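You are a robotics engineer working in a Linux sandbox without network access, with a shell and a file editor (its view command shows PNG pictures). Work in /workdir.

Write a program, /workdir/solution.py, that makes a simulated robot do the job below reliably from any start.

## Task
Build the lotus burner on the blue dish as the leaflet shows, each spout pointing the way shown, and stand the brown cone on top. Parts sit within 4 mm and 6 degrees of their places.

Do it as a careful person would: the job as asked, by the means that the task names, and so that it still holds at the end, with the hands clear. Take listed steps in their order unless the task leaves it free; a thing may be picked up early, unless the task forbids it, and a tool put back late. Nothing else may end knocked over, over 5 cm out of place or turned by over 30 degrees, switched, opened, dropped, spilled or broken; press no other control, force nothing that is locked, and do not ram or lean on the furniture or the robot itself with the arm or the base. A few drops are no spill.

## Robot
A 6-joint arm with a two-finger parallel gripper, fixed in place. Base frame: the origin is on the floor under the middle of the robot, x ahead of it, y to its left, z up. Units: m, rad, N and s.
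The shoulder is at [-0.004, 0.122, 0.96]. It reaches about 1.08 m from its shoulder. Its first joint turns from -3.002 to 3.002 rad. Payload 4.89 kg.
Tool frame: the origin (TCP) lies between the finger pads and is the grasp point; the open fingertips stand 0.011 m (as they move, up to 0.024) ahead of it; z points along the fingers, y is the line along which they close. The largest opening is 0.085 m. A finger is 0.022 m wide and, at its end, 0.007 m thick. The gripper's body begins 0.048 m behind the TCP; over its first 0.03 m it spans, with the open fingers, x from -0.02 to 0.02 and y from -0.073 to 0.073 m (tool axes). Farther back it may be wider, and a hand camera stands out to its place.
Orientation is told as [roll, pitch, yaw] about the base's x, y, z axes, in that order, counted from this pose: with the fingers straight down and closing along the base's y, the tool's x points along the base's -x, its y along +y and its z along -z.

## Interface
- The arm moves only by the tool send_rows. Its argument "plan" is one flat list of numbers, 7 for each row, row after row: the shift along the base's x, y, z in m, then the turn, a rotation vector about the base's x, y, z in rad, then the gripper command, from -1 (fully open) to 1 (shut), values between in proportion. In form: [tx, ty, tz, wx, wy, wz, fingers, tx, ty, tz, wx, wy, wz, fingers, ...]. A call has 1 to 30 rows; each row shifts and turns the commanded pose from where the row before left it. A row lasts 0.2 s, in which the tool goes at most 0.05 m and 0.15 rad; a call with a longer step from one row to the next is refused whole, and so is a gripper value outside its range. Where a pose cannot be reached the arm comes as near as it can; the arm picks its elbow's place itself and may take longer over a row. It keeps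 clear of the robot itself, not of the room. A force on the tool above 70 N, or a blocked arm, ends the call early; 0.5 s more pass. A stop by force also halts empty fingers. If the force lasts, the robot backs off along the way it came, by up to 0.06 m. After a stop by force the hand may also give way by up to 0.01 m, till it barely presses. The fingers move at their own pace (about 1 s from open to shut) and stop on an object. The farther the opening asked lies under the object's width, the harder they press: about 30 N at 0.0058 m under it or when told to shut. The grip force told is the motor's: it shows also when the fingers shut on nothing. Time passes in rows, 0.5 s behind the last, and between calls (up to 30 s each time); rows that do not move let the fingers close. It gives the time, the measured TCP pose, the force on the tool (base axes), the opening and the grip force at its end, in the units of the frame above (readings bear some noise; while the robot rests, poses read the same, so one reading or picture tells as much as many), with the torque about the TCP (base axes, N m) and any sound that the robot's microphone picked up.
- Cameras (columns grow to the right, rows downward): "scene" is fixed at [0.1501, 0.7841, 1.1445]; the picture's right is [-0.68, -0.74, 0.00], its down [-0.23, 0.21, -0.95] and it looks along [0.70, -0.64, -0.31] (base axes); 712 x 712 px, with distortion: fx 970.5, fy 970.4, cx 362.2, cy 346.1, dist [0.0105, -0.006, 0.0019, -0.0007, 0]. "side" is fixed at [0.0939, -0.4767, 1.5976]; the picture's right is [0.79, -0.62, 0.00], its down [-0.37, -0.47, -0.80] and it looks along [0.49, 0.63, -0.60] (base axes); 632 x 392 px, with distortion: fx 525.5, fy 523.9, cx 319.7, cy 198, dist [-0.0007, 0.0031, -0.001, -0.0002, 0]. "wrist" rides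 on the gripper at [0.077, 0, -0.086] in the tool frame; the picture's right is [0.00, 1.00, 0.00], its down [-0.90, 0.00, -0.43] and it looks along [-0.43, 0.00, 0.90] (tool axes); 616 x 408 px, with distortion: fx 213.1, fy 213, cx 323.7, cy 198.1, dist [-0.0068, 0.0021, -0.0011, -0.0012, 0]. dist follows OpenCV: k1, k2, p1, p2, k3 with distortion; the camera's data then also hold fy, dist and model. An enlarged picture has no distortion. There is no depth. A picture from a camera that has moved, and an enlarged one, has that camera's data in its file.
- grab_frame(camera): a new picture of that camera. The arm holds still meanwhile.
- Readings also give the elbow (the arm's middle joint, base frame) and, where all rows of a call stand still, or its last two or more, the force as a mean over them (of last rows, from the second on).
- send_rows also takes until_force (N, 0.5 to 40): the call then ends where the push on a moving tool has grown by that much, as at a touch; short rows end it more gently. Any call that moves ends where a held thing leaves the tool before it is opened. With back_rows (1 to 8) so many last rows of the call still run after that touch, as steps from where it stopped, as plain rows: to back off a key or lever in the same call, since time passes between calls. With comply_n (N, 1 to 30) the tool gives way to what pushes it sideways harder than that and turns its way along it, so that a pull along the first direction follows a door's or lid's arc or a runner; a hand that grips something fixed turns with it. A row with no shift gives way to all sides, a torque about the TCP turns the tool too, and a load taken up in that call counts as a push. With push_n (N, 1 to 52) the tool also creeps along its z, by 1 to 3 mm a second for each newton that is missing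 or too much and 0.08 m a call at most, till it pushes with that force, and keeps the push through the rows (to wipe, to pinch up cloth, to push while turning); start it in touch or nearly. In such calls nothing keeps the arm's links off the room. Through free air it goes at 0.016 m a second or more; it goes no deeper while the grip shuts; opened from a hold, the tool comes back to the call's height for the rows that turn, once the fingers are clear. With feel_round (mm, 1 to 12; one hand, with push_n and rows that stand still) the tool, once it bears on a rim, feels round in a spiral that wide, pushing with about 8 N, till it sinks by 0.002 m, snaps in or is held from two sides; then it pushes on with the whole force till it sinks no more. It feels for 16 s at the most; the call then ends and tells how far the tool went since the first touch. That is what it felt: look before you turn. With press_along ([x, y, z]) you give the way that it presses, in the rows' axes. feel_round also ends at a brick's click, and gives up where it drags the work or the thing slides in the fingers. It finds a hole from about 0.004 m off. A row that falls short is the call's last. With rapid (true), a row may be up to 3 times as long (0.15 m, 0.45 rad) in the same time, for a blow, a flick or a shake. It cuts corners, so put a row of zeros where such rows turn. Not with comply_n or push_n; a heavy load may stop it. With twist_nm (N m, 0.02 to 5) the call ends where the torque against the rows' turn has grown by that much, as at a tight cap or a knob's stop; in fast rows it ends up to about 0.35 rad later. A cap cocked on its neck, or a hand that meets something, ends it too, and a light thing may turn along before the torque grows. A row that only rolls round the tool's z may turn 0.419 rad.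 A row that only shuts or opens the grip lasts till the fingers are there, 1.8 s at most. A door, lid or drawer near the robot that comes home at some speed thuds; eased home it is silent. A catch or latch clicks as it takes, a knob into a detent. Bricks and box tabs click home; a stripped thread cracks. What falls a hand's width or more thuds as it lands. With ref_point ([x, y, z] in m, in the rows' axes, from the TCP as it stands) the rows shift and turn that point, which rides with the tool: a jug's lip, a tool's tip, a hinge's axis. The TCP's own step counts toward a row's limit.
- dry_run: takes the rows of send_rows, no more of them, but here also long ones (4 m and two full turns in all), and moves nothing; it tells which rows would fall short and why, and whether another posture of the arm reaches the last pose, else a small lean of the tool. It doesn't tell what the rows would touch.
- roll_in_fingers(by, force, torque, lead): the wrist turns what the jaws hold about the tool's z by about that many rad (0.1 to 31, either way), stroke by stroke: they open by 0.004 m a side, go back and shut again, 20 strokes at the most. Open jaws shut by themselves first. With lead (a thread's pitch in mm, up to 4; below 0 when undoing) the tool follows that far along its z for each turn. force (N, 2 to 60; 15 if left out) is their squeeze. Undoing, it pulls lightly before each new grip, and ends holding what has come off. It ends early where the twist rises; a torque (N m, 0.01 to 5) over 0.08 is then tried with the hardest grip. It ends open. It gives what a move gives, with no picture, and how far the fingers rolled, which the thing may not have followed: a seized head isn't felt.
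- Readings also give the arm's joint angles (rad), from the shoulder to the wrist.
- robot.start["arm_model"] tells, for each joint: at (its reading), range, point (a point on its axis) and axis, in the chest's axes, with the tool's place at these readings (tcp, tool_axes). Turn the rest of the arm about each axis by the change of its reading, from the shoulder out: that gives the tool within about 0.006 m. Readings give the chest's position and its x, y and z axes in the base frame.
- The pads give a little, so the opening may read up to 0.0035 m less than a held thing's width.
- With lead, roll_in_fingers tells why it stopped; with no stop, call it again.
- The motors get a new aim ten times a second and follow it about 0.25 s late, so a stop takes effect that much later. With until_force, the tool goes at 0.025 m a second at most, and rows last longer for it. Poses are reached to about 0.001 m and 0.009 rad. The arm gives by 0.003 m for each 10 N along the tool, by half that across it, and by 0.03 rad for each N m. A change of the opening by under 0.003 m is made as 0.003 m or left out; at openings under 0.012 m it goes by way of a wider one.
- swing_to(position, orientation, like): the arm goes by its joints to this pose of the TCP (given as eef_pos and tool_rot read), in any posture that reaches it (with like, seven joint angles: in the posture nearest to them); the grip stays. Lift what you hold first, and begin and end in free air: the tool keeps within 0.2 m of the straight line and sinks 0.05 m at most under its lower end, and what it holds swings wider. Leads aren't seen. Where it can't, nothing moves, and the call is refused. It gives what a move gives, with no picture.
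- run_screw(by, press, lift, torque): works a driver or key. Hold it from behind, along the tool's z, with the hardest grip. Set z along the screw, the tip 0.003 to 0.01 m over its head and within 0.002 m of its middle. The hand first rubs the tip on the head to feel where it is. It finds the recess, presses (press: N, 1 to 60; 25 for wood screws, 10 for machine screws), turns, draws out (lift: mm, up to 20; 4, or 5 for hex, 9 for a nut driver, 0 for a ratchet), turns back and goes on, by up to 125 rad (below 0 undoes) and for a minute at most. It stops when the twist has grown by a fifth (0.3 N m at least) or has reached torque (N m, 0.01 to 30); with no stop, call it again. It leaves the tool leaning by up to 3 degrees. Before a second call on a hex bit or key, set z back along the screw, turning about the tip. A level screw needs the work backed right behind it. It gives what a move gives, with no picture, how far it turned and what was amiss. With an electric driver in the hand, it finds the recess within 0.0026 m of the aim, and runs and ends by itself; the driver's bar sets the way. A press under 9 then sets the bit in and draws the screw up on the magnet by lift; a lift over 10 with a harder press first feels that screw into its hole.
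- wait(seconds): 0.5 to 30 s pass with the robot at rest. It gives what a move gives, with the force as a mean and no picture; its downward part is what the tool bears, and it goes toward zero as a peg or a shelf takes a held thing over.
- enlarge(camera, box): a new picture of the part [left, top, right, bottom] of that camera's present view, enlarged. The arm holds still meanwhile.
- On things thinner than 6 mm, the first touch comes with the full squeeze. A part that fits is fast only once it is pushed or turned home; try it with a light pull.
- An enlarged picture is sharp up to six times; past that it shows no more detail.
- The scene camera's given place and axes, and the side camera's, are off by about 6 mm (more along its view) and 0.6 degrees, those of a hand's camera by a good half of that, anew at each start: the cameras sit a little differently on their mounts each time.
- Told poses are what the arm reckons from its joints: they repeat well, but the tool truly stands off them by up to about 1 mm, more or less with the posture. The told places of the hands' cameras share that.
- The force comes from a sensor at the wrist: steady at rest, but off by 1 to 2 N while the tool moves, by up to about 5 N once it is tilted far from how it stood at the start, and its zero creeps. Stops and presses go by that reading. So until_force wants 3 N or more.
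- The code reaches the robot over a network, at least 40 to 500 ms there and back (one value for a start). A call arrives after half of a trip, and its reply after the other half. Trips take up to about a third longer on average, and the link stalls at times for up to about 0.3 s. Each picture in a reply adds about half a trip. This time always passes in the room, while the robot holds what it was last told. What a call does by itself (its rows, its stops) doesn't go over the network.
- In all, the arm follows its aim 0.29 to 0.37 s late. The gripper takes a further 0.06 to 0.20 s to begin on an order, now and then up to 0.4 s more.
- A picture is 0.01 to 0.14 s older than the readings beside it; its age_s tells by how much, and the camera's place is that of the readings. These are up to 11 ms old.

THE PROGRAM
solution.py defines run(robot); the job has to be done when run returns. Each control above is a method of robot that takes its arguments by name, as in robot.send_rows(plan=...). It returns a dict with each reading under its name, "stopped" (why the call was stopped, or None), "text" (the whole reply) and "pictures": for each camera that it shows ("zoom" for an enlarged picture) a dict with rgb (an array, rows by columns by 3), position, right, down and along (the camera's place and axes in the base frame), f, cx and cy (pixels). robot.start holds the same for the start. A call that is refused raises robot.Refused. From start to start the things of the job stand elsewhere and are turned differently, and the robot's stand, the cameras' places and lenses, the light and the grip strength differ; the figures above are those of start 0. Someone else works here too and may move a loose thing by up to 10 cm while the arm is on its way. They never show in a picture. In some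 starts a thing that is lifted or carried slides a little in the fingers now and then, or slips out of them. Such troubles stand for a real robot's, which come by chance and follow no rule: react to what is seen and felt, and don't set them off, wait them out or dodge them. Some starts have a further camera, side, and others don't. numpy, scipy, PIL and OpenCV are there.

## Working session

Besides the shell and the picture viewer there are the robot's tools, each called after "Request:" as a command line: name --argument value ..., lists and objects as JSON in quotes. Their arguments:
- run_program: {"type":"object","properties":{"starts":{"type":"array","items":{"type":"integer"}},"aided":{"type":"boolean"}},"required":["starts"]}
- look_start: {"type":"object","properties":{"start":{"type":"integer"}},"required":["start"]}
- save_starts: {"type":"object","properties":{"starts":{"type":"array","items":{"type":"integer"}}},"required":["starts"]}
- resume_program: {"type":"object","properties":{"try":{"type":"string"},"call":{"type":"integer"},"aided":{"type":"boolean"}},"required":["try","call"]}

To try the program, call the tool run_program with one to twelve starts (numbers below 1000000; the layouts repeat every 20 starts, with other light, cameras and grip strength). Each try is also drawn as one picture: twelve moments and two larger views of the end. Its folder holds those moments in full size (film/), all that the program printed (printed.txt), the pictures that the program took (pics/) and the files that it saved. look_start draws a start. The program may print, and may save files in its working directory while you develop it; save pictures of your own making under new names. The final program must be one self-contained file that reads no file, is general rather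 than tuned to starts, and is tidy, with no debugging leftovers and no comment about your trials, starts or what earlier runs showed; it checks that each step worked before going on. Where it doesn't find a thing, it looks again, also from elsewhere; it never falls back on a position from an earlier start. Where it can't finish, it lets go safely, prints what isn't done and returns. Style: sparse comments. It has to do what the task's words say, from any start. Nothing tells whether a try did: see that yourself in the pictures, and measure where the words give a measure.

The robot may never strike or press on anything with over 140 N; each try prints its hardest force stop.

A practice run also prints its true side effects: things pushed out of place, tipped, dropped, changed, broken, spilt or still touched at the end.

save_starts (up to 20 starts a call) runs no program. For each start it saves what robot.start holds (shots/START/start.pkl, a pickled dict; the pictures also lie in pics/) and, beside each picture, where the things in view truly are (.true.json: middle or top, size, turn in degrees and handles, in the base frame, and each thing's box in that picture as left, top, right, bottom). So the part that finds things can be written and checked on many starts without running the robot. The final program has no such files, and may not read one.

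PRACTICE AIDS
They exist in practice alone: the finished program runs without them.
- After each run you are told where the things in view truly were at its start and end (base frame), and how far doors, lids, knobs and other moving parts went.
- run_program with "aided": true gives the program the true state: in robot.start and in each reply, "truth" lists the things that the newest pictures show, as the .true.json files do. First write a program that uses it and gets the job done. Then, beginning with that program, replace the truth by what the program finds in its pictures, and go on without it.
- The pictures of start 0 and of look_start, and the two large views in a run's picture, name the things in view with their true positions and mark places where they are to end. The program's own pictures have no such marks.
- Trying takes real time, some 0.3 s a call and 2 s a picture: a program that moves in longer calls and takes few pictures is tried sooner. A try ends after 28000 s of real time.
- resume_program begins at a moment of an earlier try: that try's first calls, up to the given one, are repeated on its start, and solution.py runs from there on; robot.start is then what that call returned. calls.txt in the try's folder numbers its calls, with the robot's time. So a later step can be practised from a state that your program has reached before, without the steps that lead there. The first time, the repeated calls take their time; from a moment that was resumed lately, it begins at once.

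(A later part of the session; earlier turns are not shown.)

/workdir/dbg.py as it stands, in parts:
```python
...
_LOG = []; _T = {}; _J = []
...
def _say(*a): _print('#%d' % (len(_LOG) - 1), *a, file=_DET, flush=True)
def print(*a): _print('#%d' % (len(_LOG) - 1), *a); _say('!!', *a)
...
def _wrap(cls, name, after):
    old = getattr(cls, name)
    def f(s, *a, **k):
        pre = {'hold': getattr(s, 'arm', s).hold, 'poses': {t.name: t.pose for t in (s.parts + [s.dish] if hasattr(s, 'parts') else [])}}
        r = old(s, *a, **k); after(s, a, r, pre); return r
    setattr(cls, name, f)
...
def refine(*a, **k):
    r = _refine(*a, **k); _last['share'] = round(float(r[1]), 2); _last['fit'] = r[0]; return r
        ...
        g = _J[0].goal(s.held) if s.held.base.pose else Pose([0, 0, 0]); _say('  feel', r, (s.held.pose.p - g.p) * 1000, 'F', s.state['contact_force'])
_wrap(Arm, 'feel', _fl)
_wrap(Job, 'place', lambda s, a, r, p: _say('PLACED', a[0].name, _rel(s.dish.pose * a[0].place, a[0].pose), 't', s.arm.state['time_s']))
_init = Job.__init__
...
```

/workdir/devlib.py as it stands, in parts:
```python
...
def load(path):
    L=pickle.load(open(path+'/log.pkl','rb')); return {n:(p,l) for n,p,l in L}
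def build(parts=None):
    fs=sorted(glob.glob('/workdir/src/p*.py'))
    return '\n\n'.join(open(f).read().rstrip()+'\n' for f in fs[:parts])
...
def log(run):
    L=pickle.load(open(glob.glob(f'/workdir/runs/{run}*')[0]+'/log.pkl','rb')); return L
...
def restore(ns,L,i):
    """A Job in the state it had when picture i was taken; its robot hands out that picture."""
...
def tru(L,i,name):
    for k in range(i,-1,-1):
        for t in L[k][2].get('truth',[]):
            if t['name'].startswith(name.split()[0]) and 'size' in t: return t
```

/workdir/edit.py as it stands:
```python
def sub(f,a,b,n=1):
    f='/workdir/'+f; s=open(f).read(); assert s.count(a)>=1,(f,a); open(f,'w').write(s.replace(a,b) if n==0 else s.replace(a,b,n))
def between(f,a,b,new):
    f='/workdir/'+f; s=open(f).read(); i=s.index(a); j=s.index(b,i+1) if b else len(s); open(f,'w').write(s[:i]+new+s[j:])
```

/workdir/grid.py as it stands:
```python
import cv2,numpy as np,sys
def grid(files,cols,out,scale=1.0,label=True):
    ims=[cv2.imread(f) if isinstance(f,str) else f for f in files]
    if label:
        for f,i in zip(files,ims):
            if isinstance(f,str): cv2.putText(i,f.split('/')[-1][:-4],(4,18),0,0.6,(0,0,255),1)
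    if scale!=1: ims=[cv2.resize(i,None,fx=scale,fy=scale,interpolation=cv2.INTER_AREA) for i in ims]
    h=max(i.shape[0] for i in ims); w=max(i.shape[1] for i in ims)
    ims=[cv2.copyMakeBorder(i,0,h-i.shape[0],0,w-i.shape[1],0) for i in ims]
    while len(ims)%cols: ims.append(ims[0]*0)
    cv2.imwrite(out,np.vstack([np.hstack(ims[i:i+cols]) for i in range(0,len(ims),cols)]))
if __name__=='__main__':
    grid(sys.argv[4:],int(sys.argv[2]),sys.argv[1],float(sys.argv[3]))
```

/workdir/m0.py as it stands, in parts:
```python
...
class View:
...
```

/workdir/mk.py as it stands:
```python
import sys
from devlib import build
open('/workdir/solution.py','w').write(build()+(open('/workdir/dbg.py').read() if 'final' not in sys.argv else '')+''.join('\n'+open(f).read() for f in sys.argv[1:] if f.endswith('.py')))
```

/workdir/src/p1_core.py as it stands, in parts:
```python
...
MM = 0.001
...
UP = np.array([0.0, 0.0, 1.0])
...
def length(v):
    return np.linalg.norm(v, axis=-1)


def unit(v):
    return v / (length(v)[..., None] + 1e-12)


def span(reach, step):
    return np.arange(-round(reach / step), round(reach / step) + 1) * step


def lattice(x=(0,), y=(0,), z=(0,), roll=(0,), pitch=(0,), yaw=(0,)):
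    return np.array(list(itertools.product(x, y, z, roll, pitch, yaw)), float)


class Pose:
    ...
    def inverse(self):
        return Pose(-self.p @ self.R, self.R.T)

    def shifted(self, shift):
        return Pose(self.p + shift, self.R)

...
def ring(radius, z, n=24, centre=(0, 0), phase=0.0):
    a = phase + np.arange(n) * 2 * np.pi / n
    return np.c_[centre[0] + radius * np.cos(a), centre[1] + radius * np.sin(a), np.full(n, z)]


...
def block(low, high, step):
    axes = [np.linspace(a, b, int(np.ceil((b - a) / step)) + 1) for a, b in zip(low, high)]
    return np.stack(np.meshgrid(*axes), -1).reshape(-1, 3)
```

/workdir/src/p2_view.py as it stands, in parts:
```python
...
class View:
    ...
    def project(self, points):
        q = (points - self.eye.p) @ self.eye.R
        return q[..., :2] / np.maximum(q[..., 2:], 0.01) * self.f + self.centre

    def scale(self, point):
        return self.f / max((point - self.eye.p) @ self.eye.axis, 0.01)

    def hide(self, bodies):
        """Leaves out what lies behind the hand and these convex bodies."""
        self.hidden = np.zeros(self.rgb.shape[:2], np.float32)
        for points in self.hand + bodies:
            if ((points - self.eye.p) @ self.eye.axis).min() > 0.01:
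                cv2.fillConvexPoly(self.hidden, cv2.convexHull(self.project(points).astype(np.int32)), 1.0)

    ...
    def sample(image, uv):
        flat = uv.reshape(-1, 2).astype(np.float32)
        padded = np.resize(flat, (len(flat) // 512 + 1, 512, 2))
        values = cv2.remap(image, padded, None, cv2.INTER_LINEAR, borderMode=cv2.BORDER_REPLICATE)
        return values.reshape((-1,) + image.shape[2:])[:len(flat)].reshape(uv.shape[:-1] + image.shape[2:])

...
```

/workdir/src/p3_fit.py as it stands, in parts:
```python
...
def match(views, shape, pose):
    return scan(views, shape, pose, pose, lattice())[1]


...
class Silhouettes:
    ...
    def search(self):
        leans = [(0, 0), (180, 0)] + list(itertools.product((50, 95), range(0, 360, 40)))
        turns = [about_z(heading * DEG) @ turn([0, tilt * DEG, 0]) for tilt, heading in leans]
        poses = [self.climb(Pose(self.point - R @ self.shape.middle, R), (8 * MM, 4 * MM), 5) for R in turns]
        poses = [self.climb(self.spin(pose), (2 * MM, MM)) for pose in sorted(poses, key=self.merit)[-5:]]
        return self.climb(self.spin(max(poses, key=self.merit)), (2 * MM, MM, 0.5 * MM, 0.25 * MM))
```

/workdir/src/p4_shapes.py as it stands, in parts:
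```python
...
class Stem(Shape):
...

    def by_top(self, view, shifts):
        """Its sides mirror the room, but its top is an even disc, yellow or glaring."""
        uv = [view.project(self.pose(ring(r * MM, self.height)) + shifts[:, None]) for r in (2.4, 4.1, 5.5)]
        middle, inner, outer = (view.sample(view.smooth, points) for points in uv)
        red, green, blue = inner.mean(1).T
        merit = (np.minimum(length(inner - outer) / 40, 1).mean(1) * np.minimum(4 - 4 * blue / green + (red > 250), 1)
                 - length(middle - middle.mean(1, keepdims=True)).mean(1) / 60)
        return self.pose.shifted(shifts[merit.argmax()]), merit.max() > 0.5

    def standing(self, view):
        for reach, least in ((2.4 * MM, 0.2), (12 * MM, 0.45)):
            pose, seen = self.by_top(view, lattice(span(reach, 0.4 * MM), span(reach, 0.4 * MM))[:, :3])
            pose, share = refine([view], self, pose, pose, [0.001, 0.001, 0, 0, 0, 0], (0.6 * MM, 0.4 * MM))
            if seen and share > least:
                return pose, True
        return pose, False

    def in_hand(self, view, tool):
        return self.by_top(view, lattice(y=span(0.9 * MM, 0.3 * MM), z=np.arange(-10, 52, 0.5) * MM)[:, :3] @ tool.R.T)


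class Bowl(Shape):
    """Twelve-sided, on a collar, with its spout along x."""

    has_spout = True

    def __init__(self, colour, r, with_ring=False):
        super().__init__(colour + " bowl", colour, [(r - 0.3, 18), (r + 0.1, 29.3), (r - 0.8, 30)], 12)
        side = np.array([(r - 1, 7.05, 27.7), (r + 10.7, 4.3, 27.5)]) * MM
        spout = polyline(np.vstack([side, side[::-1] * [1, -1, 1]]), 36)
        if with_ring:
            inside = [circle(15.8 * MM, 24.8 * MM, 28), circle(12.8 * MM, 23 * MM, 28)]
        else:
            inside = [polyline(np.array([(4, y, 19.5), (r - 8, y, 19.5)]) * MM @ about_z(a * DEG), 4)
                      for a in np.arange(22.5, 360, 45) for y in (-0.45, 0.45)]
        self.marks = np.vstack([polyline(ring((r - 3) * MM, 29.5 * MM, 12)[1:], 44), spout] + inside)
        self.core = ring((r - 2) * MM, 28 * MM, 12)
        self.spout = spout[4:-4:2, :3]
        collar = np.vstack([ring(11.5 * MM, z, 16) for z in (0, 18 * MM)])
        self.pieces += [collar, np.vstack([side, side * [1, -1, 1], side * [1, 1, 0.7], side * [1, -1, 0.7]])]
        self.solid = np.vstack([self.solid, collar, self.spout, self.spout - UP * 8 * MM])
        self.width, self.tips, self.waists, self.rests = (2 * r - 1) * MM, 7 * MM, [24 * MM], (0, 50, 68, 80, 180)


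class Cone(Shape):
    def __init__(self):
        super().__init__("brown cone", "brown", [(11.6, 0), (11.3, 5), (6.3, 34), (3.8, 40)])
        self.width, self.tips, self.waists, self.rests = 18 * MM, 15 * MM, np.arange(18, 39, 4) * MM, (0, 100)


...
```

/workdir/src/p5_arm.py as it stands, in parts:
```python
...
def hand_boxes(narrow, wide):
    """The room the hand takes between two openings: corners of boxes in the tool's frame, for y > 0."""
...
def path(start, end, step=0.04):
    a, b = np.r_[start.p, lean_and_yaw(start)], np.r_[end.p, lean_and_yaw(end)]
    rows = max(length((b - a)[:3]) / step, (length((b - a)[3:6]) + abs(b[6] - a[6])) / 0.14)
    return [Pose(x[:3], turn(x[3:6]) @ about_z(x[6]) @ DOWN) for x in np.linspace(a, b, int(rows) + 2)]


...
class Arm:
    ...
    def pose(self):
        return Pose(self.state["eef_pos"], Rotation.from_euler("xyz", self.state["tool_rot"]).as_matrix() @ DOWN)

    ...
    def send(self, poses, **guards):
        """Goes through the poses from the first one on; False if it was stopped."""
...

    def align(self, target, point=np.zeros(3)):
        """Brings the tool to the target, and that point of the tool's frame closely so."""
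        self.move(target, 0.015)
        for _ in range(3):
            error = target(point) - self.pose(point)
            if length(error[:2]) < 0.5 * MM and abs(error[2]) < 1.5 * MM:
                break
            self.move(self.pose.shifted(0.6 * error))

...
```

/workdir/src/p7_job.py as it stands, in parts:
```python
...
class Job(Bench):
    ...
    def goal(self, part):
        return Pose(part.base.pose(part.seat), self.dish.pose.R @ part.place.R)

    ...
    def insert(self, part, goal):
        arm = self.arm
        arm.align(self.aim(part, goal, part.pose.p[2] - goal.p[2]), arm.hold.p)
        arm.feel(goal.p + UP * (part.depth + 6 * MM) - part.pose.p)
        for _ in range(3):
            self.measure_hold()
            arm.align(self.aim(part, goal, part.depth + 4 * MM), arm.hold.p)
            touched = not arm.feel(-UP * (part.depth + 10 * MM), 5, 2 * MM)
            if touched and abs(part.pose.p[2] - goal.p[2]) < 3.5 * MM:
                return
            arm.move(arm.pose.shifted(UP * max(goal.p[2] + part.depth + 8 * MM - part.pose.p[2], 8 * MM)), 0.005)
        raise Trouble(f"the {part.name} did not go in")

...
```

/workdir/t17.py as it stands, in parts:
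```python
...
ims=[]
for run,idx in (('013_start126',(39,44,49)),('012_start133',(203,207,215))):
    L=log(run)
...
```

View /workdir/tmp/v.png

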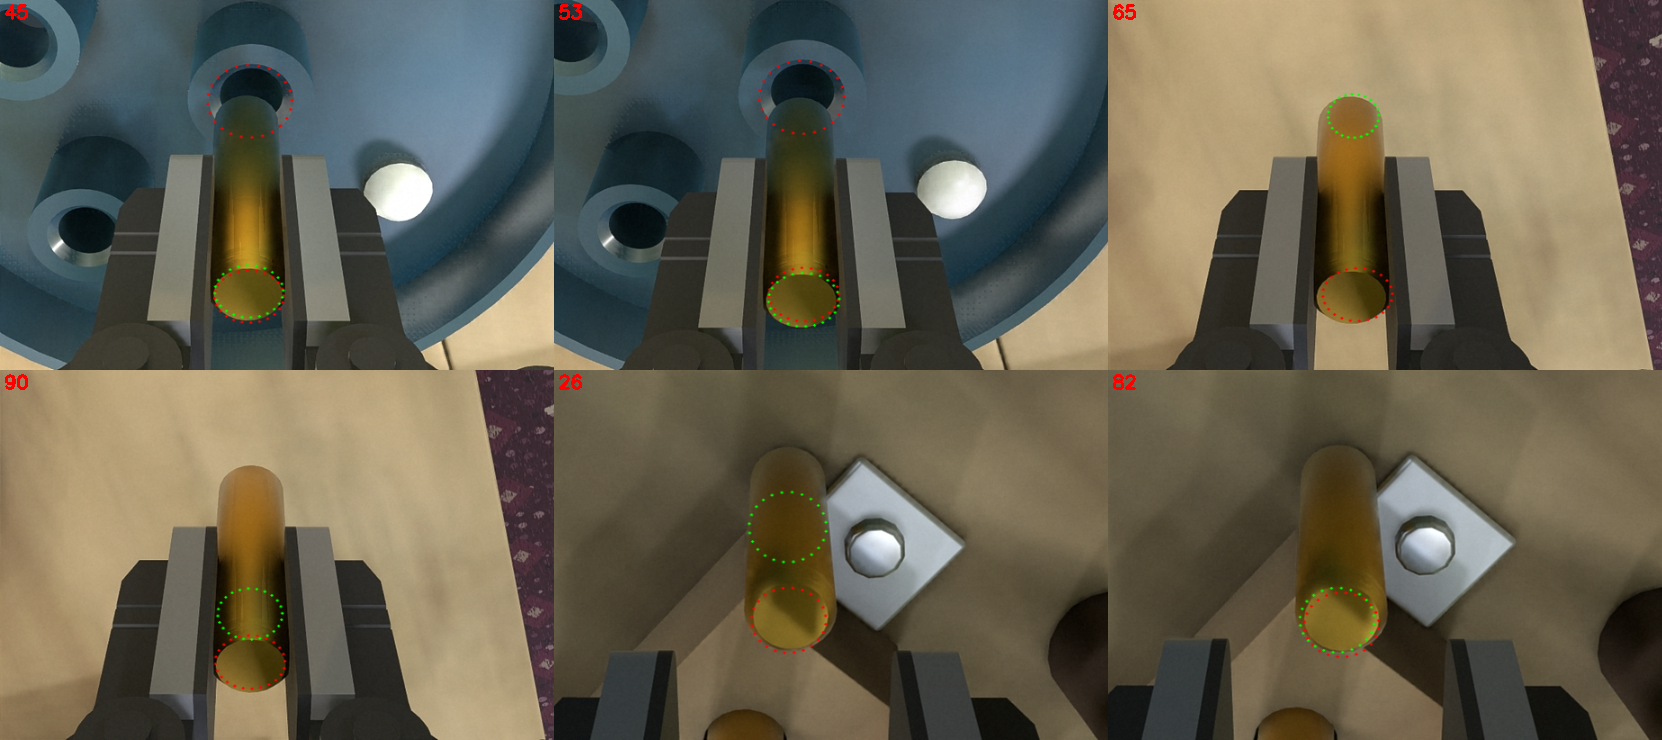

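```bash
cd /workdir && grep -H 'feel False' runs/01[0357]*/detail.txt runs/008*/detail.txt | python3 -c "
import sys,re
n=0
for l in sys.stdin:
    v=[float(x) for x in re.search(r'\[(.*?)\]',l)[1].split()]
    if abs(v[0])+abs(v[1])<10:
        n+=1
        if v[2]>2.5: print(l.strip()[5:].replace('/detail.txt',''))
print(n)"
cat > top_data.py <<'E'
import sys,re,time
from devlib import *
from multiprocessing import Pool
exec(build())
def one(d):
    cv2.setNumThreads(1)
    L=pickle.load(open(d+'/log.pkl','rb')); out=[]
    for l in open(d+'/detail.txt'):
        m=re.match(r'#(\d+)\s+(sight (\w+ \w+)|hold) (True|False)',l)
        if not m: continue
        i=int(m[1])
        if 'snap' not in L[i][2]: continue
        j=restore(globals(),L,i); part=[p for p in j.parts if p.name==m[3]][0] if m[3] else j.arm.held
        if 'stem' not in part.name or part.pose is None: continue
        t=tru(L,i,part.name)
        if t is None: continue
        up=t.get('tilt',0) in (0,1,2,178,179,180)
        e=np.array(t['centre'])-part.pose(part.middle)
        out.append(dict(run=d[-12:],i=i,held=not m[3],name=part.name,pose=(part.pose.p,part.pose.R),tool=(j.arm.pose.p,j.arm.pose.R),mount=j.arm.mount,pic=list(L[i][3].values())[0],e=e,up=up and part.pose.tilt<0.05,h=part.height,width=j.arm.width))
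    return out
if __name__=='__main__':
    ds=[d for d in sorted(glob.glob('runs/0*')) if d[5:8]>='008' and os.path.exists(d+'/detail.txt') and os.path.exists(d+'/log.pkl')]
    with Pool(2) as p: R=sum(p.map(one,ds,1),[])
    pickle.dump(R,open('/tmp/tops.pkl','wb')); print(len(R),sum(r['held'] for r in R))
E
python3 top_data.py; ls -la /tmp/tops.pkl
```

```text
010_start123:#287   feel False [0.42 0.39 2.75] F [0.5, -0.6, 1.2]
010_start124:#88   feel False [ 0.18 -0.04 16.3 ] F [-0.4, -0.5, -0.3]
010_start125:#84   feel False [-0.42  0.08 17.1 ] F [-0.3, -0.4, -0.4]
010_start125:#92   feel False [-0.16  0.08 17.  ] F [-0.5, 0.0, -0.4]
013_start126:#53   feel False [ 0.12  0.2  14.98] F [-0.6, -0.6, -0.3]
013_start126:#58   feel False [ 0.02  0.2  14.88] F [-0.3, -0.2, 0.2]
013_start126:#63   feel False [-0.07  0.55 14.79] F [-0.8, -0.4, -0.2]
017_start144:#88   feel False [ 0.01 -0.48 16.7 ] F [-0.1, -0.4, -0.3]
017_start145:#51   feel False [-0.26 -0.22 16.5 ] F [0.1, 0.4, 0.4]
017_start145:#56   feel False [-0.26  0.07 17.6 ] F [-0.2, -0.1, 0.9]
017_start145:#61   feel False [-0.62 -0.02 17.1 ] F [0.6, 0.1, 0.1]
008_start115:#59   feel False [-0.34  0.14 17.1 ] F [-0.6, 1.1, -0.6]
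008_start116:#58   feel False [ 0.3  -0.17 16.8 ] F [-1.2, -0.9, -0.8]
008_start118:#277   feel False [-0.08 -0.63  3.39] F [0.5, -0.1, 1.0]
008_start118:#282   feel False [ 0.19 -0.39  2.61] F [0.7, 0.3, 0.9]
008_start119:#91   feel False [ 0.03 -0.12 17.5 ] F [-0.3, -0.1, -0.4]
008_start119:#268   feel False [ 0.13 -0.24  7.96] F [-0.5, 0.1, 0.6]
247
858 391
-rw-r--r-- 1 agent agent 259211910 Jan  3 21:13 /tmp/tops.pkl
```

```bash
cd /workdir && cat > top_feat.py <<'E'
from devlib import *
from multiprocessing import Pool
exec(build())
R=pickle.load(open('/tmp/tops.pkl','rb'))
def feats(r):
    cv2.setNumThreads(1)
    p=dict(r['pic']); p['rgb']=cv2.imdecode(p['rgb'],1); v=View(p,r['mount']); pose=Pose(*r['pose']); tool=Pose(*r['tool'])
    if r['held']: sh=lattice(y=span(0.9*MM,0.3*MM),z=np.arange(-10,52,0.5)*MM)[:,:3]@tool.R.T
    else: sh=lattice(span(12*MM,0.4*MM),span(12*MM,0.4*MM))[:,:3]
    S=lambda rad,z=r['h']: v.sample(v.smooth,v.project(pose(ring(rad*MM,z))+sh[:,None]))
    I={k:S(k) for k in (2.4,3.3,4.1,4.45,4.8,5.15,5.5)}
    red,green,blue=I[4.1].mean(1).T
    F={}
    F['coarse']=np.minimum(length(I[4.1]-I[5.5])/40,1).mean(1)
    F['yellow']=np.minimum(4-4*blue/green+(red>250),1)
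    F['uneven']=length(I[2.4]-I[2.4].mean(1,keepdims=True)).mean(1)/60
    d=np.max([length(I[a]-I[b]) for a,b in ((4.1,4.45),(4.45,4.8),(4.8,5.15),(5.15,5.5))],0)
    F['fine']=np.sqrt(np.minimum(d/20,1)).mean(1)
    F['fine10']=np.minimum(d/10,1).mean(1)
    F['sq']=np.sqrt(np.minimum(length(I[4.1]-I[5.5])/30,1)).mean(1)
    q=length(I[4.1]-I[3.3]); F['rad']=np.sqrt(np.minimum(q/30,1)).mean(1)
    F['rad2']=np.sqrt(np.minimum(length(I[2.4]-I[3.3])/30,1)).mean(1)
    c=length(I[4.1]-I[5.5]); F['ratio']=(c/(c+2*q+6)).mean(1)
    F['ratiof']=(d/(d+q+4)).mean(1)
    ch=unit(np.concatenate([I[2.4],I[4.1]],1)); F['chroma']=length(ch-ch.mean(1,keepdims=True)).mean(1)*20
    top=pose(UP*r['h']); s=v.scale(top)
    dist=length(v.project(top+sh)-v.project(top+r['e']))/s*1000
    return {k:x.astype(np.float32) for k,x in F.items()},dist.astype(np.float32),(length(sh)*1000).astype(np.float32)
if __name__=='__main__':
    with Pool(2) as p: X=p.map(feats,R,20)
    pickle.dump([({k:r[k] for k in('run','i','held','name','up','e')},)+x for r,x in zip(R,X)],open('/tmp/topf.pkl','wb'))
E
python3 top_feat.py; cat > top_eval.py <<'E'
import pickle,numpy as np,sys
np.set_printoptions(precision=2,suppress=True,linewidth=160)
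X=pickle.load(open('/tmp/topf.pkl','rb'))
def ev(expr,show=0):
    out=[]
    for held in (False,True):
        pos=[];neg=[];mar=[];who=[]
        for r,F,d,mv in X:
            if r['held']!=held: continue
            m=eval(expr,{'np':np,'mv':mv},F)
            if r['up'] and d.min()<1.5:
                pos.append(m[d<2.3].max()); mar.append(pos[-1]-m[d>3.5].max()); who.append((r['run'],r['i']))
            elif not held and (not r['up'] or d.min()>5): neg.append(m.max())
        mar=np.array(mar); s=np.median(mar)
        out.append('%s pos %s neg %s margin %s med %.2f'%('hold' if held else 'sight',np.sort(pos)[[0,1,4]],np.sort(neg)[::-1][[0,1,4]] if neg else '',np.sort(mar)[[0,1,2,5,10]],s))
        if show: out.append(str([who[i] for i in np.argsort(mar)[:show]]))
    print(expr); print('  '+'\n  '.join(out))
if __name__=='__main__':
    for e in sys.argv[1:]: ev(e,4)
E
python3 top_eval.py 'coarse*yellow-uneven' 'ratio*yellow' 'ratiof*yellow' 'fine*yellow-rad' 'fine*yellow-0.5*rad' 'ratio*yellow-0.3*chroma' 'ratiof*yellow-0.3*chroma'
```

```text
coarse*yellow-uneven
  sight pos [0.33 0.36 0.57] neg [0.71 0.52 0.34] margin [-0.21 -0.06 -0.06 -0.    0.02] med 0.33
  [('010_start129', 84), ('017_start148', 54), ('017_start148', 26), ('008_start119', 101)]
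  hold pos [0.46 0.51 0.72] neg  margin [-0.09 -0.03 -0.    0.08  0.11] med 0.25
  [('017_start145', 65), ('017_start145', 90), ('017_start145', 93), ('008_start113', 118)]
ratio*yellow
  sight pos [0.63 0.63 0.67] neg [0.55 0.55 0.42] margin [0.05 0.05 0.07 0.1  0.14] med 0.27
  [('017_start148', 54), ('010_start128', 26), ('017_start148', 26), ('010_start129', 84)]
  hold pos [0.55 0.73 0.76] neg  margin [-0.02  0.14  0.16  0.22  0.23] med 0.32
  [('017_start145', 93), ('008_start120', 44), ('017_start145', 95), ('017_start141', 120)]
ratiof*yellow
  sight pos [0.7  0.7  0.72] neg [0.53 0.51 0.43] margin [0.1  0.1  0.12 0.14 0.16] med 0.29
  [('010_start128', 26), ('010_start129', 84), ('017_start137', 57), ('008_start115', 75)]
  hold pos [0.63 0.76 0.77] neg  margin [0.08 0.15 0.23 0.24 0.25] med 0.35
  [('017_start145', 93), ('008_start120', 44), ('017_start145', 95), ('017_start140', 106)]
fine*yellow-rad
  sight pos [0.42 0.43 0.51] neg [0.29 0.29 0.23] margin [0.09 0.1  0.12 0.21 0.25] med 0.42
  [('017_start148', 86), ('010_start128', 30), ('010_start128', 26), ('017_start138', 93)]
  hold pos [0.4  0.44 0.49] neg  margin [0.03 0.1  0.15 0.2  0.24] med 0.44
  [('008_start120', 44), ('010_start130', 37), ('017_start145', 93), ('017_start147', 37)]
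fine*yellow-0.5*rad
  sight pos [0.7  0.7  0.72] neg [0.57 0.53 0.37] margin [0.08 0.14 0.14 0.18 0.2 ] med 0.32
  [('010_start129', 84), ('017_start148', 86), ('010_start128', 30), ('017_start138', 93)]
  hold pos [0.61 0.72 0.74] neg  margin [0.06 0.13 0.16 0.18 0.2 ] med 0.32
  [('017_start145', 93), ('008_start120', 44), ('017_start147', 37), ('017_start145', 95)]
ratio*yellow-0.3*chroma
  sight pos [0.48 0.48 0.57] neg [0.42 0.41 0.31] margin [-0.03  0.04  0.04  0.13  0.18] med 0.35
  [('010_start128', 26), ('017_start148', 54), ('017_start148', 26), ('010_start128', 30)]
  hold pos [0.47 0.58 0.65] neg  margin [0.01 0.16 0.16 0.19 0.22] med 0.37
  [('017_start145', 93), ('017_start147', 42), ('017_start145', 65), ('017_start141', 120)]
ratiof*yellow-0.3*chroma
  sight pos [0.55 0.58 0.63] neg [0.41 0.39 0.28] margin [0.03 0.13 0.15 0.16 0.21] med 0.38
  [('010_start128', 26), ('017_start148', 26), ('017_start138', 93), ('017_start148', 54)]
  hold pos [0.55 0.61 0.68] neg  margin [0.12 0.19 0.23 0.25 0.27] med 0.43
  [('017_start145', 93), ('017_start147', 42), ('008_start113', 118), ('017_start140', 106)]
```

```bash
cd /workdir && python3 - <<'E'
from edit import *
between('src/p4_shapes.py','    def by_top','class Bowl','''    def by_top(self, view, shifts):
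        """Its sides mirror the room, but its top is a smooth disc with a sharp rim, yellow or glaring."""
        rings = np.array([view.sample(view.smooth, view.project(self.pose(ring(r * MM, self.height)) + shifts[:, None]))
                          for r in (3.3, 4.1, 4.45, 4.8, 5.15, 5.5)])
        steps = length(np.diff(rings, axis=0))
        inside, rim = steps[0], steps[1:].max(0)
        red, green, blue = rings[1].mean(1).T
        merit = (rim / (rim + inside + 4)).mean(1) * np.minimum(4 - 4 * blue / green + (red > 250), 1)
        near = length(shifts - shifts[merit.argmax()]) < 2 * MM
        shift = np.average(shifts, 0, near * np.exp(30 * (merit - merit.max())))
        return self.pose.shifted(shift), merit.max() > 0.58

    def standing(self, view):
        pose, seen = self.by_top(view, lattice(span(12 * MM, 0.4 * MM), span(12 * MM, 0.4 * MM))[:, :3])
        pose, share = refine([view], self, pose, pose, [0.001, 0.001, 0, 0, 0, 0], (0.6 * MM, 0.4 * MM))
        return pose, seen and share > 0.2

    def in_hand(self, view, tool):
        shifts = lattice(y=span(1.5 * MM, 0.3 * MM), z=np.arange(-10, 52, 0.5) * MM)[:, :3]
        return self.by_top(view, shifts @ tool.R.T)


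''')
E
cat > top_chk.py <<'E'
from devlib import *
from multiprocessing import Pool
exec(build())
R=pickle.load(open('/tmp/tops.pkl','rb'))
def f(r):
    cv2.setNumThreads(1)
    p=dict(r['pic']); p['rgb']=cv2.imdecode(p['rgb'],1); v=View(p,r['mount']); tool=Pose(*r['tool'])
    for low, high in hand_boxes(r['width'], r['width'])[:4]:
        corners = block([0, low[1] + MM, low[2]], high + MM, 1.0); v.hand += [tool(corners), tool(corners * [1, -1, 1])]
    v.hide([])
    part=Stem('s',r['h']/MM); part.pose=Pose(*r['pose'])
    if r['held']:
        q,ok=part.in_hand(v,tool)
        q2=refine([v],part,q,Pose(q.p,tool.R),[0,0.001,0.001,0,0,0],(0.6*MM,0.4*MM))[0]
        return ok,[np.r_[tool.inverse()(x(UP*r['h'])),(x.p-part.pose.p-r['e'])@tool.R]*1000 for x in (part.pose,q,q2)]
    q0,ok=part.by_top(v, lattice(span(12 * MM, 0.4 * MM), span(12 * MM, 0.4 * MM))[:, :3]); q,ok=part.standing(v)
    return ok,[(x.p-part.pose.p-r['e'])*1000 for x in (q0,q)]
if __name__=='__main__':
    with Pool(2) as p: X=p.map(f,R,20)
    H=[(r,x) for r,x in zip(R,X) if r['held'] and r['up']]
    print('hold not seen',[(r['run'],r['i']) for r,x in H if not x[0]])
    print('hold off',[(r['run'],r['i'],x[1][1][3:].round(1).tolist()) for r,x in H if length(x[1][1][3:])>3 and '012_start133' not in r['run']])
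    for k,n in enumerate(('old','new','refined')):
        d=np.array([b[1][1][k][:3]-a[1][1][k][:3] for a,b in zip(H,H[1:]) if a[0]['run']==b[0]['run'] and b[0]['i']-a[0]['i']<9]); d=d[abs(d[:,2])<2.5]
        e=np.array([x[1][k] for r,x in H]); e=e[length(e[:,3:])<3]
        print(n,'step sd',d.std(0),'y mean/sd',e[:,1].mean().round(2),e[:,1].std().round(2),'err mean',e[:,3:].mean(0),'sd',e[:,3:].std(0))
    S=[(r,x) for r,x in zip(R,X) if not r['held']]
    there=lambda r: r['up'] and length(r['e'])<0.011
    print('missed',[(r['run'],r['i']) for r,x in S if there(r) and not x[0]]); print('false',[(r['run'],r['i'],x[1][1].round(1).tolist()) for r,x in S if x[0] and length(x[1][1])>2.6])
    for k in (0,1): print(np.percentile([length(x[1][k][:2]) for r,x in S if x[0] and there(r)],[50,95]))
E
python3 top_chk.py
```

```text
hold not seen []
hold off []
old step sd [0.  0.5 0.5] y mean/sd -0.08 0.54 err mean [ 0.1  -0.13 -0.23] sd [0.57 0.6  0.72]
new step sd [0.   0.29 0.4 ] y mean/sd -0.02 0.33 err mean [ 0.11 -0.07 -0.12] sd [0.58 0.49 0.64]
refined step sd [0.   0.29 0.4 ] y mean/sd -0.01 0.33 err mean [ 0.11 -0.07 -0.1 ] sd [0.58 0.49 0.63]
missed []
false [('010_start129', 87, [-18.6, 13.8, -0.1])]
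[0.59 1.29]
[0.57 1.34]
```

```bash
cd /workdir && python3 - <<'E'
from edit import *
sub('src/p4_shapes.py','merit.max() > 0.58','merit.max() > 0.62')
sub('src/p4_shapes.py','''        self.width, self.tips, self.waists, self.rests = 18 * MM, 15 * MM, np.arange(18, 39, 4) * MM, (0, 100)''','''        self.width, self.tips = 18 * MM, 16.5 * MM
        self.waists, self.rests = np.arange(18, 39, 4) * MM, (0, 100)''')
sub('src/p5_arm.py','''    def align(self''','''    def feel_round(self):
        """Bears lightly on a rim and feels round for the hole."""
        self.send([self.pose] * 6, push_n=8, feel_round=3, press_along=[0, 0, -1])

    def align(self''')
sub('src/p7_job.py','''            if touched and abs(part.pose''','''            if touched and abs(part.pose.p[2] - goal.p[2] - part.depth) < 6 * MM:
                arm.feel_round()
            if touched and abs(part.pose''')
sub('dbg.py',"_wrap(Arm, 'feel', _fl)","""_wrap(Arm, 'feel', _fl)
_wrap(Arm, 'feel_round', lambda s, a, r, p: (print('felt round', s.held.name, (s.held.pose.p - _J[0].goal(s.held).p) * 1000, s.state['contact_force']), _say([l[2].get('text') for l in _LOG[-2:] if 'feel_round' in l[1]])))""")
E
cat > x4.py <<'E'
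# fault injector: aims beside the hole
_aim = Job.aim; _rng = np.random.default_rng(1); _off = {}
def _aim2(s, part, goal, lift):
    a = _off.setdefault(part.name, _rng.uniform(0, 7) + s.table * 1e4)
    return _aim(s, part, goal, lift).shifted(1.8 * MM * np.array([np.cos(a), np.sin(a), 0]))
Job.aim = _aim2
E
python3 top_chk.py | tail -4; python3 mk.py x4.py
```

```text
missed []
false [('010_start129', 87, [-18.6, 13.8, -0.1])]
[0.59 1.29]
[0.57 1.34]
```

Request:
run_program --starts '[145,147,148]' --aided true

```text
start 145: the program ran to its end; ended at 628 s after 377 calls; force stops 0; side effects: none; picture: runs/018_start145/film.png
truly, at the start (base frame, m): short brass stem middle [0.847, 0.255, 0.763], turned 7.0 degrees; green leaf bowl middle [0.671, 0.005, 0.755], turned 113.0 degrees; medium brass stem middle [0.789, 0.307, 0.781], turned 88.0 degrees; yellow leaf bowl middle [0.775, 0.002, 0.755], turned -77.0 degrees; long brass stem middle [0.834, 0.305, 0.799], turned 88.0 degrees; pink leaf bowl middle [0.792, -0.138, 0.755], turned 159.0 degrees; brown smoke-fall cone middle [0.697, 0.099, 0.761], turned -57.0 degrees
truly, at the end (base frame, m): short brass stem middle [0.802, 0.134, 0.772], turned 6.0 degrees; green leaf bowl middle [0.797, 0.136, 0.796], turned 161.0 degrees; medium brass stem middle [0.841, 0.107, 0.79], turned 80.0 degrees; yellow leaf bowl middle [0.836, 0.11, 0.832], turned 145.0 degrees; long brass stem middle [0.846, 0.154, 0.808], turned 74.0 degrees; pink leaf bowl middle [0.846, 0.148, 0.868], turned -96.0 degrees; brown smoke-fall cone middle [0.847, 0.154, 0.892], turned -48.0 degrees; blue pond dish middle [0.812, 0.137, 0.754], turned -91.0 degrees; burner leaflet middle [1.029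, 0.134, 0.873], turned -92.0 degrees
truly, parts that move: sampler box lid flap turns from 90 (shut) to 0 (open) degrees: 0 at the start, 0 to 0 on the way, 0 at the end; sampler box lid turns from 90 (shut) to 0 (open) degrees: 0 at the start, 0 to 0 on the way, 0 at the end; sampler box left lid wing turns from 90 (shut) to 0 (open) degrees: 0 at the start, 0 to 0 on the way, 0 at the end; sampler box right lid wing turns from 90 (shut) to 0 (open) degrees: 0 at the start, 0 to 0 on the way, 0 at the end; sampler box back wall turns from 90 (shut) to 0 (open) degrees: -0 at the start, -0 to -0 on the way, -0 at the end; sampler box left back ear turns from 90 (shut) to 0 (open) degrees: 0 at the start, 0 to 0 on the way, 0 at the end; sampler box right back ear turns from 90 (shut) to 0 (open) degrees: 0 at the start, 0 to 0 on the way, 0 at the end; sampler box left side turns from 90 (shut) to 0 (open) degrees: 0 at the start, 0 to 0 on the way, 0 at the end
#89 STOP stopped in row 5: it sank and bears again, or is held from two sides; the commanded pose is now the measured one
#90 felt round medium stem [-2.31 -3.02  0.26] [0.9, 0.3, 0.1]
#94 the medium stem does not sit right
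#143 STOP stopped in row 4: the held thing left the tool; the commanded pose is now the measured one
#145 the long stem slipped out of the fingers
#169 found long stem 0 true 0 q 0.45 [ 0.5 -0.2 -0.6
#200 felt round long stem [-5.73 -0.72 -0.09] [3.0, -2.7, 4.0]
#204 the long stem does not sit right
#255 hold green bowl True [-0.74 -0.04  1.7 ] [ 0.04 -3.02  0.24]
#317 hold pink bowl True [-0.82 -0.03  3.97] [ 0.29 -0.45  0.04]
#350 hold brown cone True [ 1.31  0.73 -2.67] [-0.06  1.05 -0.  ]
#377 The burner is built.
#377 TRUE sho 0.8, med 0.7, lon 0.7, gre 1.1/0, yel 0.5/-0, pin 0.7/1, bro 0.9
#377 cpu 61 calls 378

start 147: the program ran to its end; ended at 640 s after 321 calls; force stops 0; side effects: none; picture: runs/018_start147/film.png
truly, at the start (base frame, m): short brass stem middle [0.609, 0.326, 0.763], turned 40.0 degrees; green leaf bowl middle [0.712, 0.098, 0.755], turned 110.0 degrees; medium brass stem middle [0.745, 0.445, 0.781], turned 95.0 degrees; yellow leaf bowl middle [0.813, 0.092, 0.755], turned -155.0 degrees; long brass stem middle [0.79, 0.449, 0.799], turned 95.0 degrees; pink leaf bowl middle [0.647, 0.222, 0.755], turned -58.0 degrees; brown smoke-fall cone middle [0.612, 0.462, 0.761], turned -15.0 degrees; sampler box left lid wing middle [0.713, -0.197, 0.741], turned to 0.0 degrees (shut 90.0, open 0.0); sampler box lid flap middle [0.805, -0.09, 0.741], turned to 0.0 degrees (shut 90.0, open 0.0); sampler box left back ear middle [0.713, -0.307, 0.741], turned to 0.0 degrees (shut 90.0, open 0.0); sampler box lid middle [0.814, -0.191, 0.741], turned to 0.0 degrees (shut 90.0, open 0.0)
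truly, at the end (base frame, m): short brass stem middle [0.779, 0.277, 0.772], turned 52.0 degrees; green leaf bowl middle [0.773, 0.278, 0.796], turned 168.0 degrees; medium brass stem middle [0.82, 0.256, 0.79], turned 101.0 degrees; yellow leaf bowl middle [0.815, 0.258, 0.832], turned 153.0 degrees; long brass stem middle [0.82, 0.303, 0.808], turned 97.0 degrees; pink leaf bowl middle [0.82, 0.298, 0.868], turned -89.0 degrees; brown smoke-fall cone middle [0.819, 0.302, 0.892], turned -14.0 degrees; blue pond dish middle [0.788, 0.282, 0.754], turned -84.0 degrees; burner leaflet middle [1.005, 0.303, 0.873], turned -85.0 degrees
truly, parts that move: sampler box left lid wing turns from 90 (shut) to 0 (open) degrees: 0 at the start, 0 to 0 on the way, 0 at the end; sampler box lid flap turns from 90 (shut) to 0 (open) degrees: 0 at the start, 0 to 0 on the way, 0 at the end; sampler box left back ear turns from 90 (shut) to 0 (open) degrees: 0 at the start, 0 to 0 on the way, 0 at the end; sampler box lid turns from 90 (shut) to 0 (open) degrees: 0 at the start, 0 to 0 on the way, 0 at the end; sampler box right lid wing turns from 90 (shut) to 0 (open) degrees: 0 at the start, 0 to 0 on the way, 0 at the end; sampler box back wall turns from 90 (shut) to 0 (open) degrees: -0 at the start, -0 to -0 on the way, -0 at the end; sampler box right back ear turns from 90 (shut) to 0 (open) degrees: 0 at the start, 0 to 0 on the way, 0 at the end; sampler box left side turns from 90 (shut) to 0 (open) degrees: 0 at the start, 0 to 0 on the way, 0 at the end
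#49 STOP stopped in row 5: it sank and bears again, or is held from two sides; the commanded pose is now the measured one
#50 felt round short stem [-1.92 -3.84  0.18] [-4.8, -3.2, 1.1]
#54 the short stem does not sit right
#114 STOP stopped in row 5: it sank and bears again, or is held from two sides; the commanded pose is now the measured one
#115 felt round medium stem [-4.77  1.86  0.15] [1.5, 0.6, -0.4]
#119 the medium stem does not sit right
#214 felt round green bowl [-2.44 -0.02 -0.43] [2.2, -2.1, 5.4]
#321 The burner is built.
#321 TRUE sho 0.5, med 0.8, lon 0.5, gre 0.5/0, yel 0.3/1, pin 1.5/1, bro 1.1
#321 cpu 50 calls 322

start 148: the program ran to its end; ended at 472 s after 307 calls; force stops 0; side effects: none; picture: runs/018_start148/film.png
truly, at the start (base frame, m): short brass stem middle [0.834, 0.343, 0.763], turned 81.0 degrees; green leaf bowl middle [0.647, 0.01, 0.755], turned -80.0 degrees; medium brass stem middle [0.757, 0.332, 0.781], turned 85.0 degrees; yellow leaf bowl middle [0.628, -0.079, 0.755], turned 163.0 degrees; long brass stem middle [0.802, 0.328, 0.799], turned 85.0 degrees; pink leaf bowl middle [0.755, 0.017, 0.755], turned 11.0 degrees; brown smoke-fall cone middle [0.842, 0.279, 0.761], turned -171.0 degrees
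truly, at the end (base frame, m): short brass stem middle [0.768, 0.161, 0.772], turned 86.0 degrees; green leaf bowl middle [0.763, 0.163, 0.796], turned 158.0 degrees; medium brass stem middle [0.804, 0.132, 0.79], turned 88.0 degrees; yellow leaf bowl middle [0.8, 0.136, 0.832], turned 142.0 degrees; long brass stem middle [0.813, 0.178, 0.808], turned 85.0 degrees; pink leaf bowl middle [0.812, 0.173, 0.868], turned -101.0 degrees; brown smoke-fall cone middle [0.814, 0.178, 0.892], turned -166.0 degrees; blue pond dish middle [0.778, 0.164, 0.754], turned -95.0 degrees; burner leaflet middle [0.985, 0.106, 0.873], turned -96.0 degrees
truly, parts that move: sampler box lid flap turns from 90 (shut) to 0 (open) degrees: 0 at the start, 0 to 0 on the way, 0 at the end; sampler box lid turns from 90 (shut) to 0 (open) degrees: 0 at the start, 0 to 0 on the way, 0 at the end; sampler box left lid wing turns from 90 (shut) to 0 (open) degrees: 0 at the start, 0 to 0 on the way, 0 at the end; sampler box right lid wing turns from 90 (shut) to 0 (open) degrees: 0 at the start, 0 to 0 on the way, 0 at the end; sampler box back wall turns from 90 (shut) to 0 (open) degrees: -0 at the start, -0 to -0 on the way, -0 at the end; sampler box right back ear turns from 90 (shut) to 0 (open) degrees: 0 at the start, 0 to 0 on the way, 0 at the end; sampler box left back ear turns from 90 (shut) to 0 (open) degrees: 0 at the start, 0 to 0 on the way, 0 at the end
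#70 hold medium stem True [ 0.    0.39 14.2 ] [-0. -0. -0.]
#143 hold green bowl True [-1.66  0.5   3.21] [ 0.08 -2.96  0.15]
#147 hold green bowl True [-3.82 -0.32  4.22] [ 0.02 -8.76 -0.2 ]
#147 the green bowl needs another grip
#150 hold green bowl True [ 2.77  0.35 -1.27] [-0.38  5.83 -0.43]
#160 parked green bowl 0 true 0
#216 hold yellow bowl True [-1.92 -0.06  4.56] [-0.16 -4.77  0.37]
#307 The burner is built.
#307 TRUE sho 0.3, med 0.5, lon 0.4, gre 0.9/1, yel 0.8/1, pin 0.9/0, bro 0.6
#307 cpu 44 calls 308
```

```bash
cd /workdir && wc -l src/*.py && cat mk.py
```

```text
  125 src/p1_core.py
  110 src/p2_view.py
  132 src/p3_fit.py
  182 src/p4_shapes.py
  201 src/p5_arm.py
  354 src/p6_bench.py
  387 src/p7_job.py
 1491 total
import sys
from devlib import build
open('/workdir/solution.py','w').write(build()+(open('/workdir/dbg.py').read() if 'final' not in sys.argv else '')+''.join('\n'+open(f).read() for f in sys.argv[1:] if f.endswith('.py')))
```

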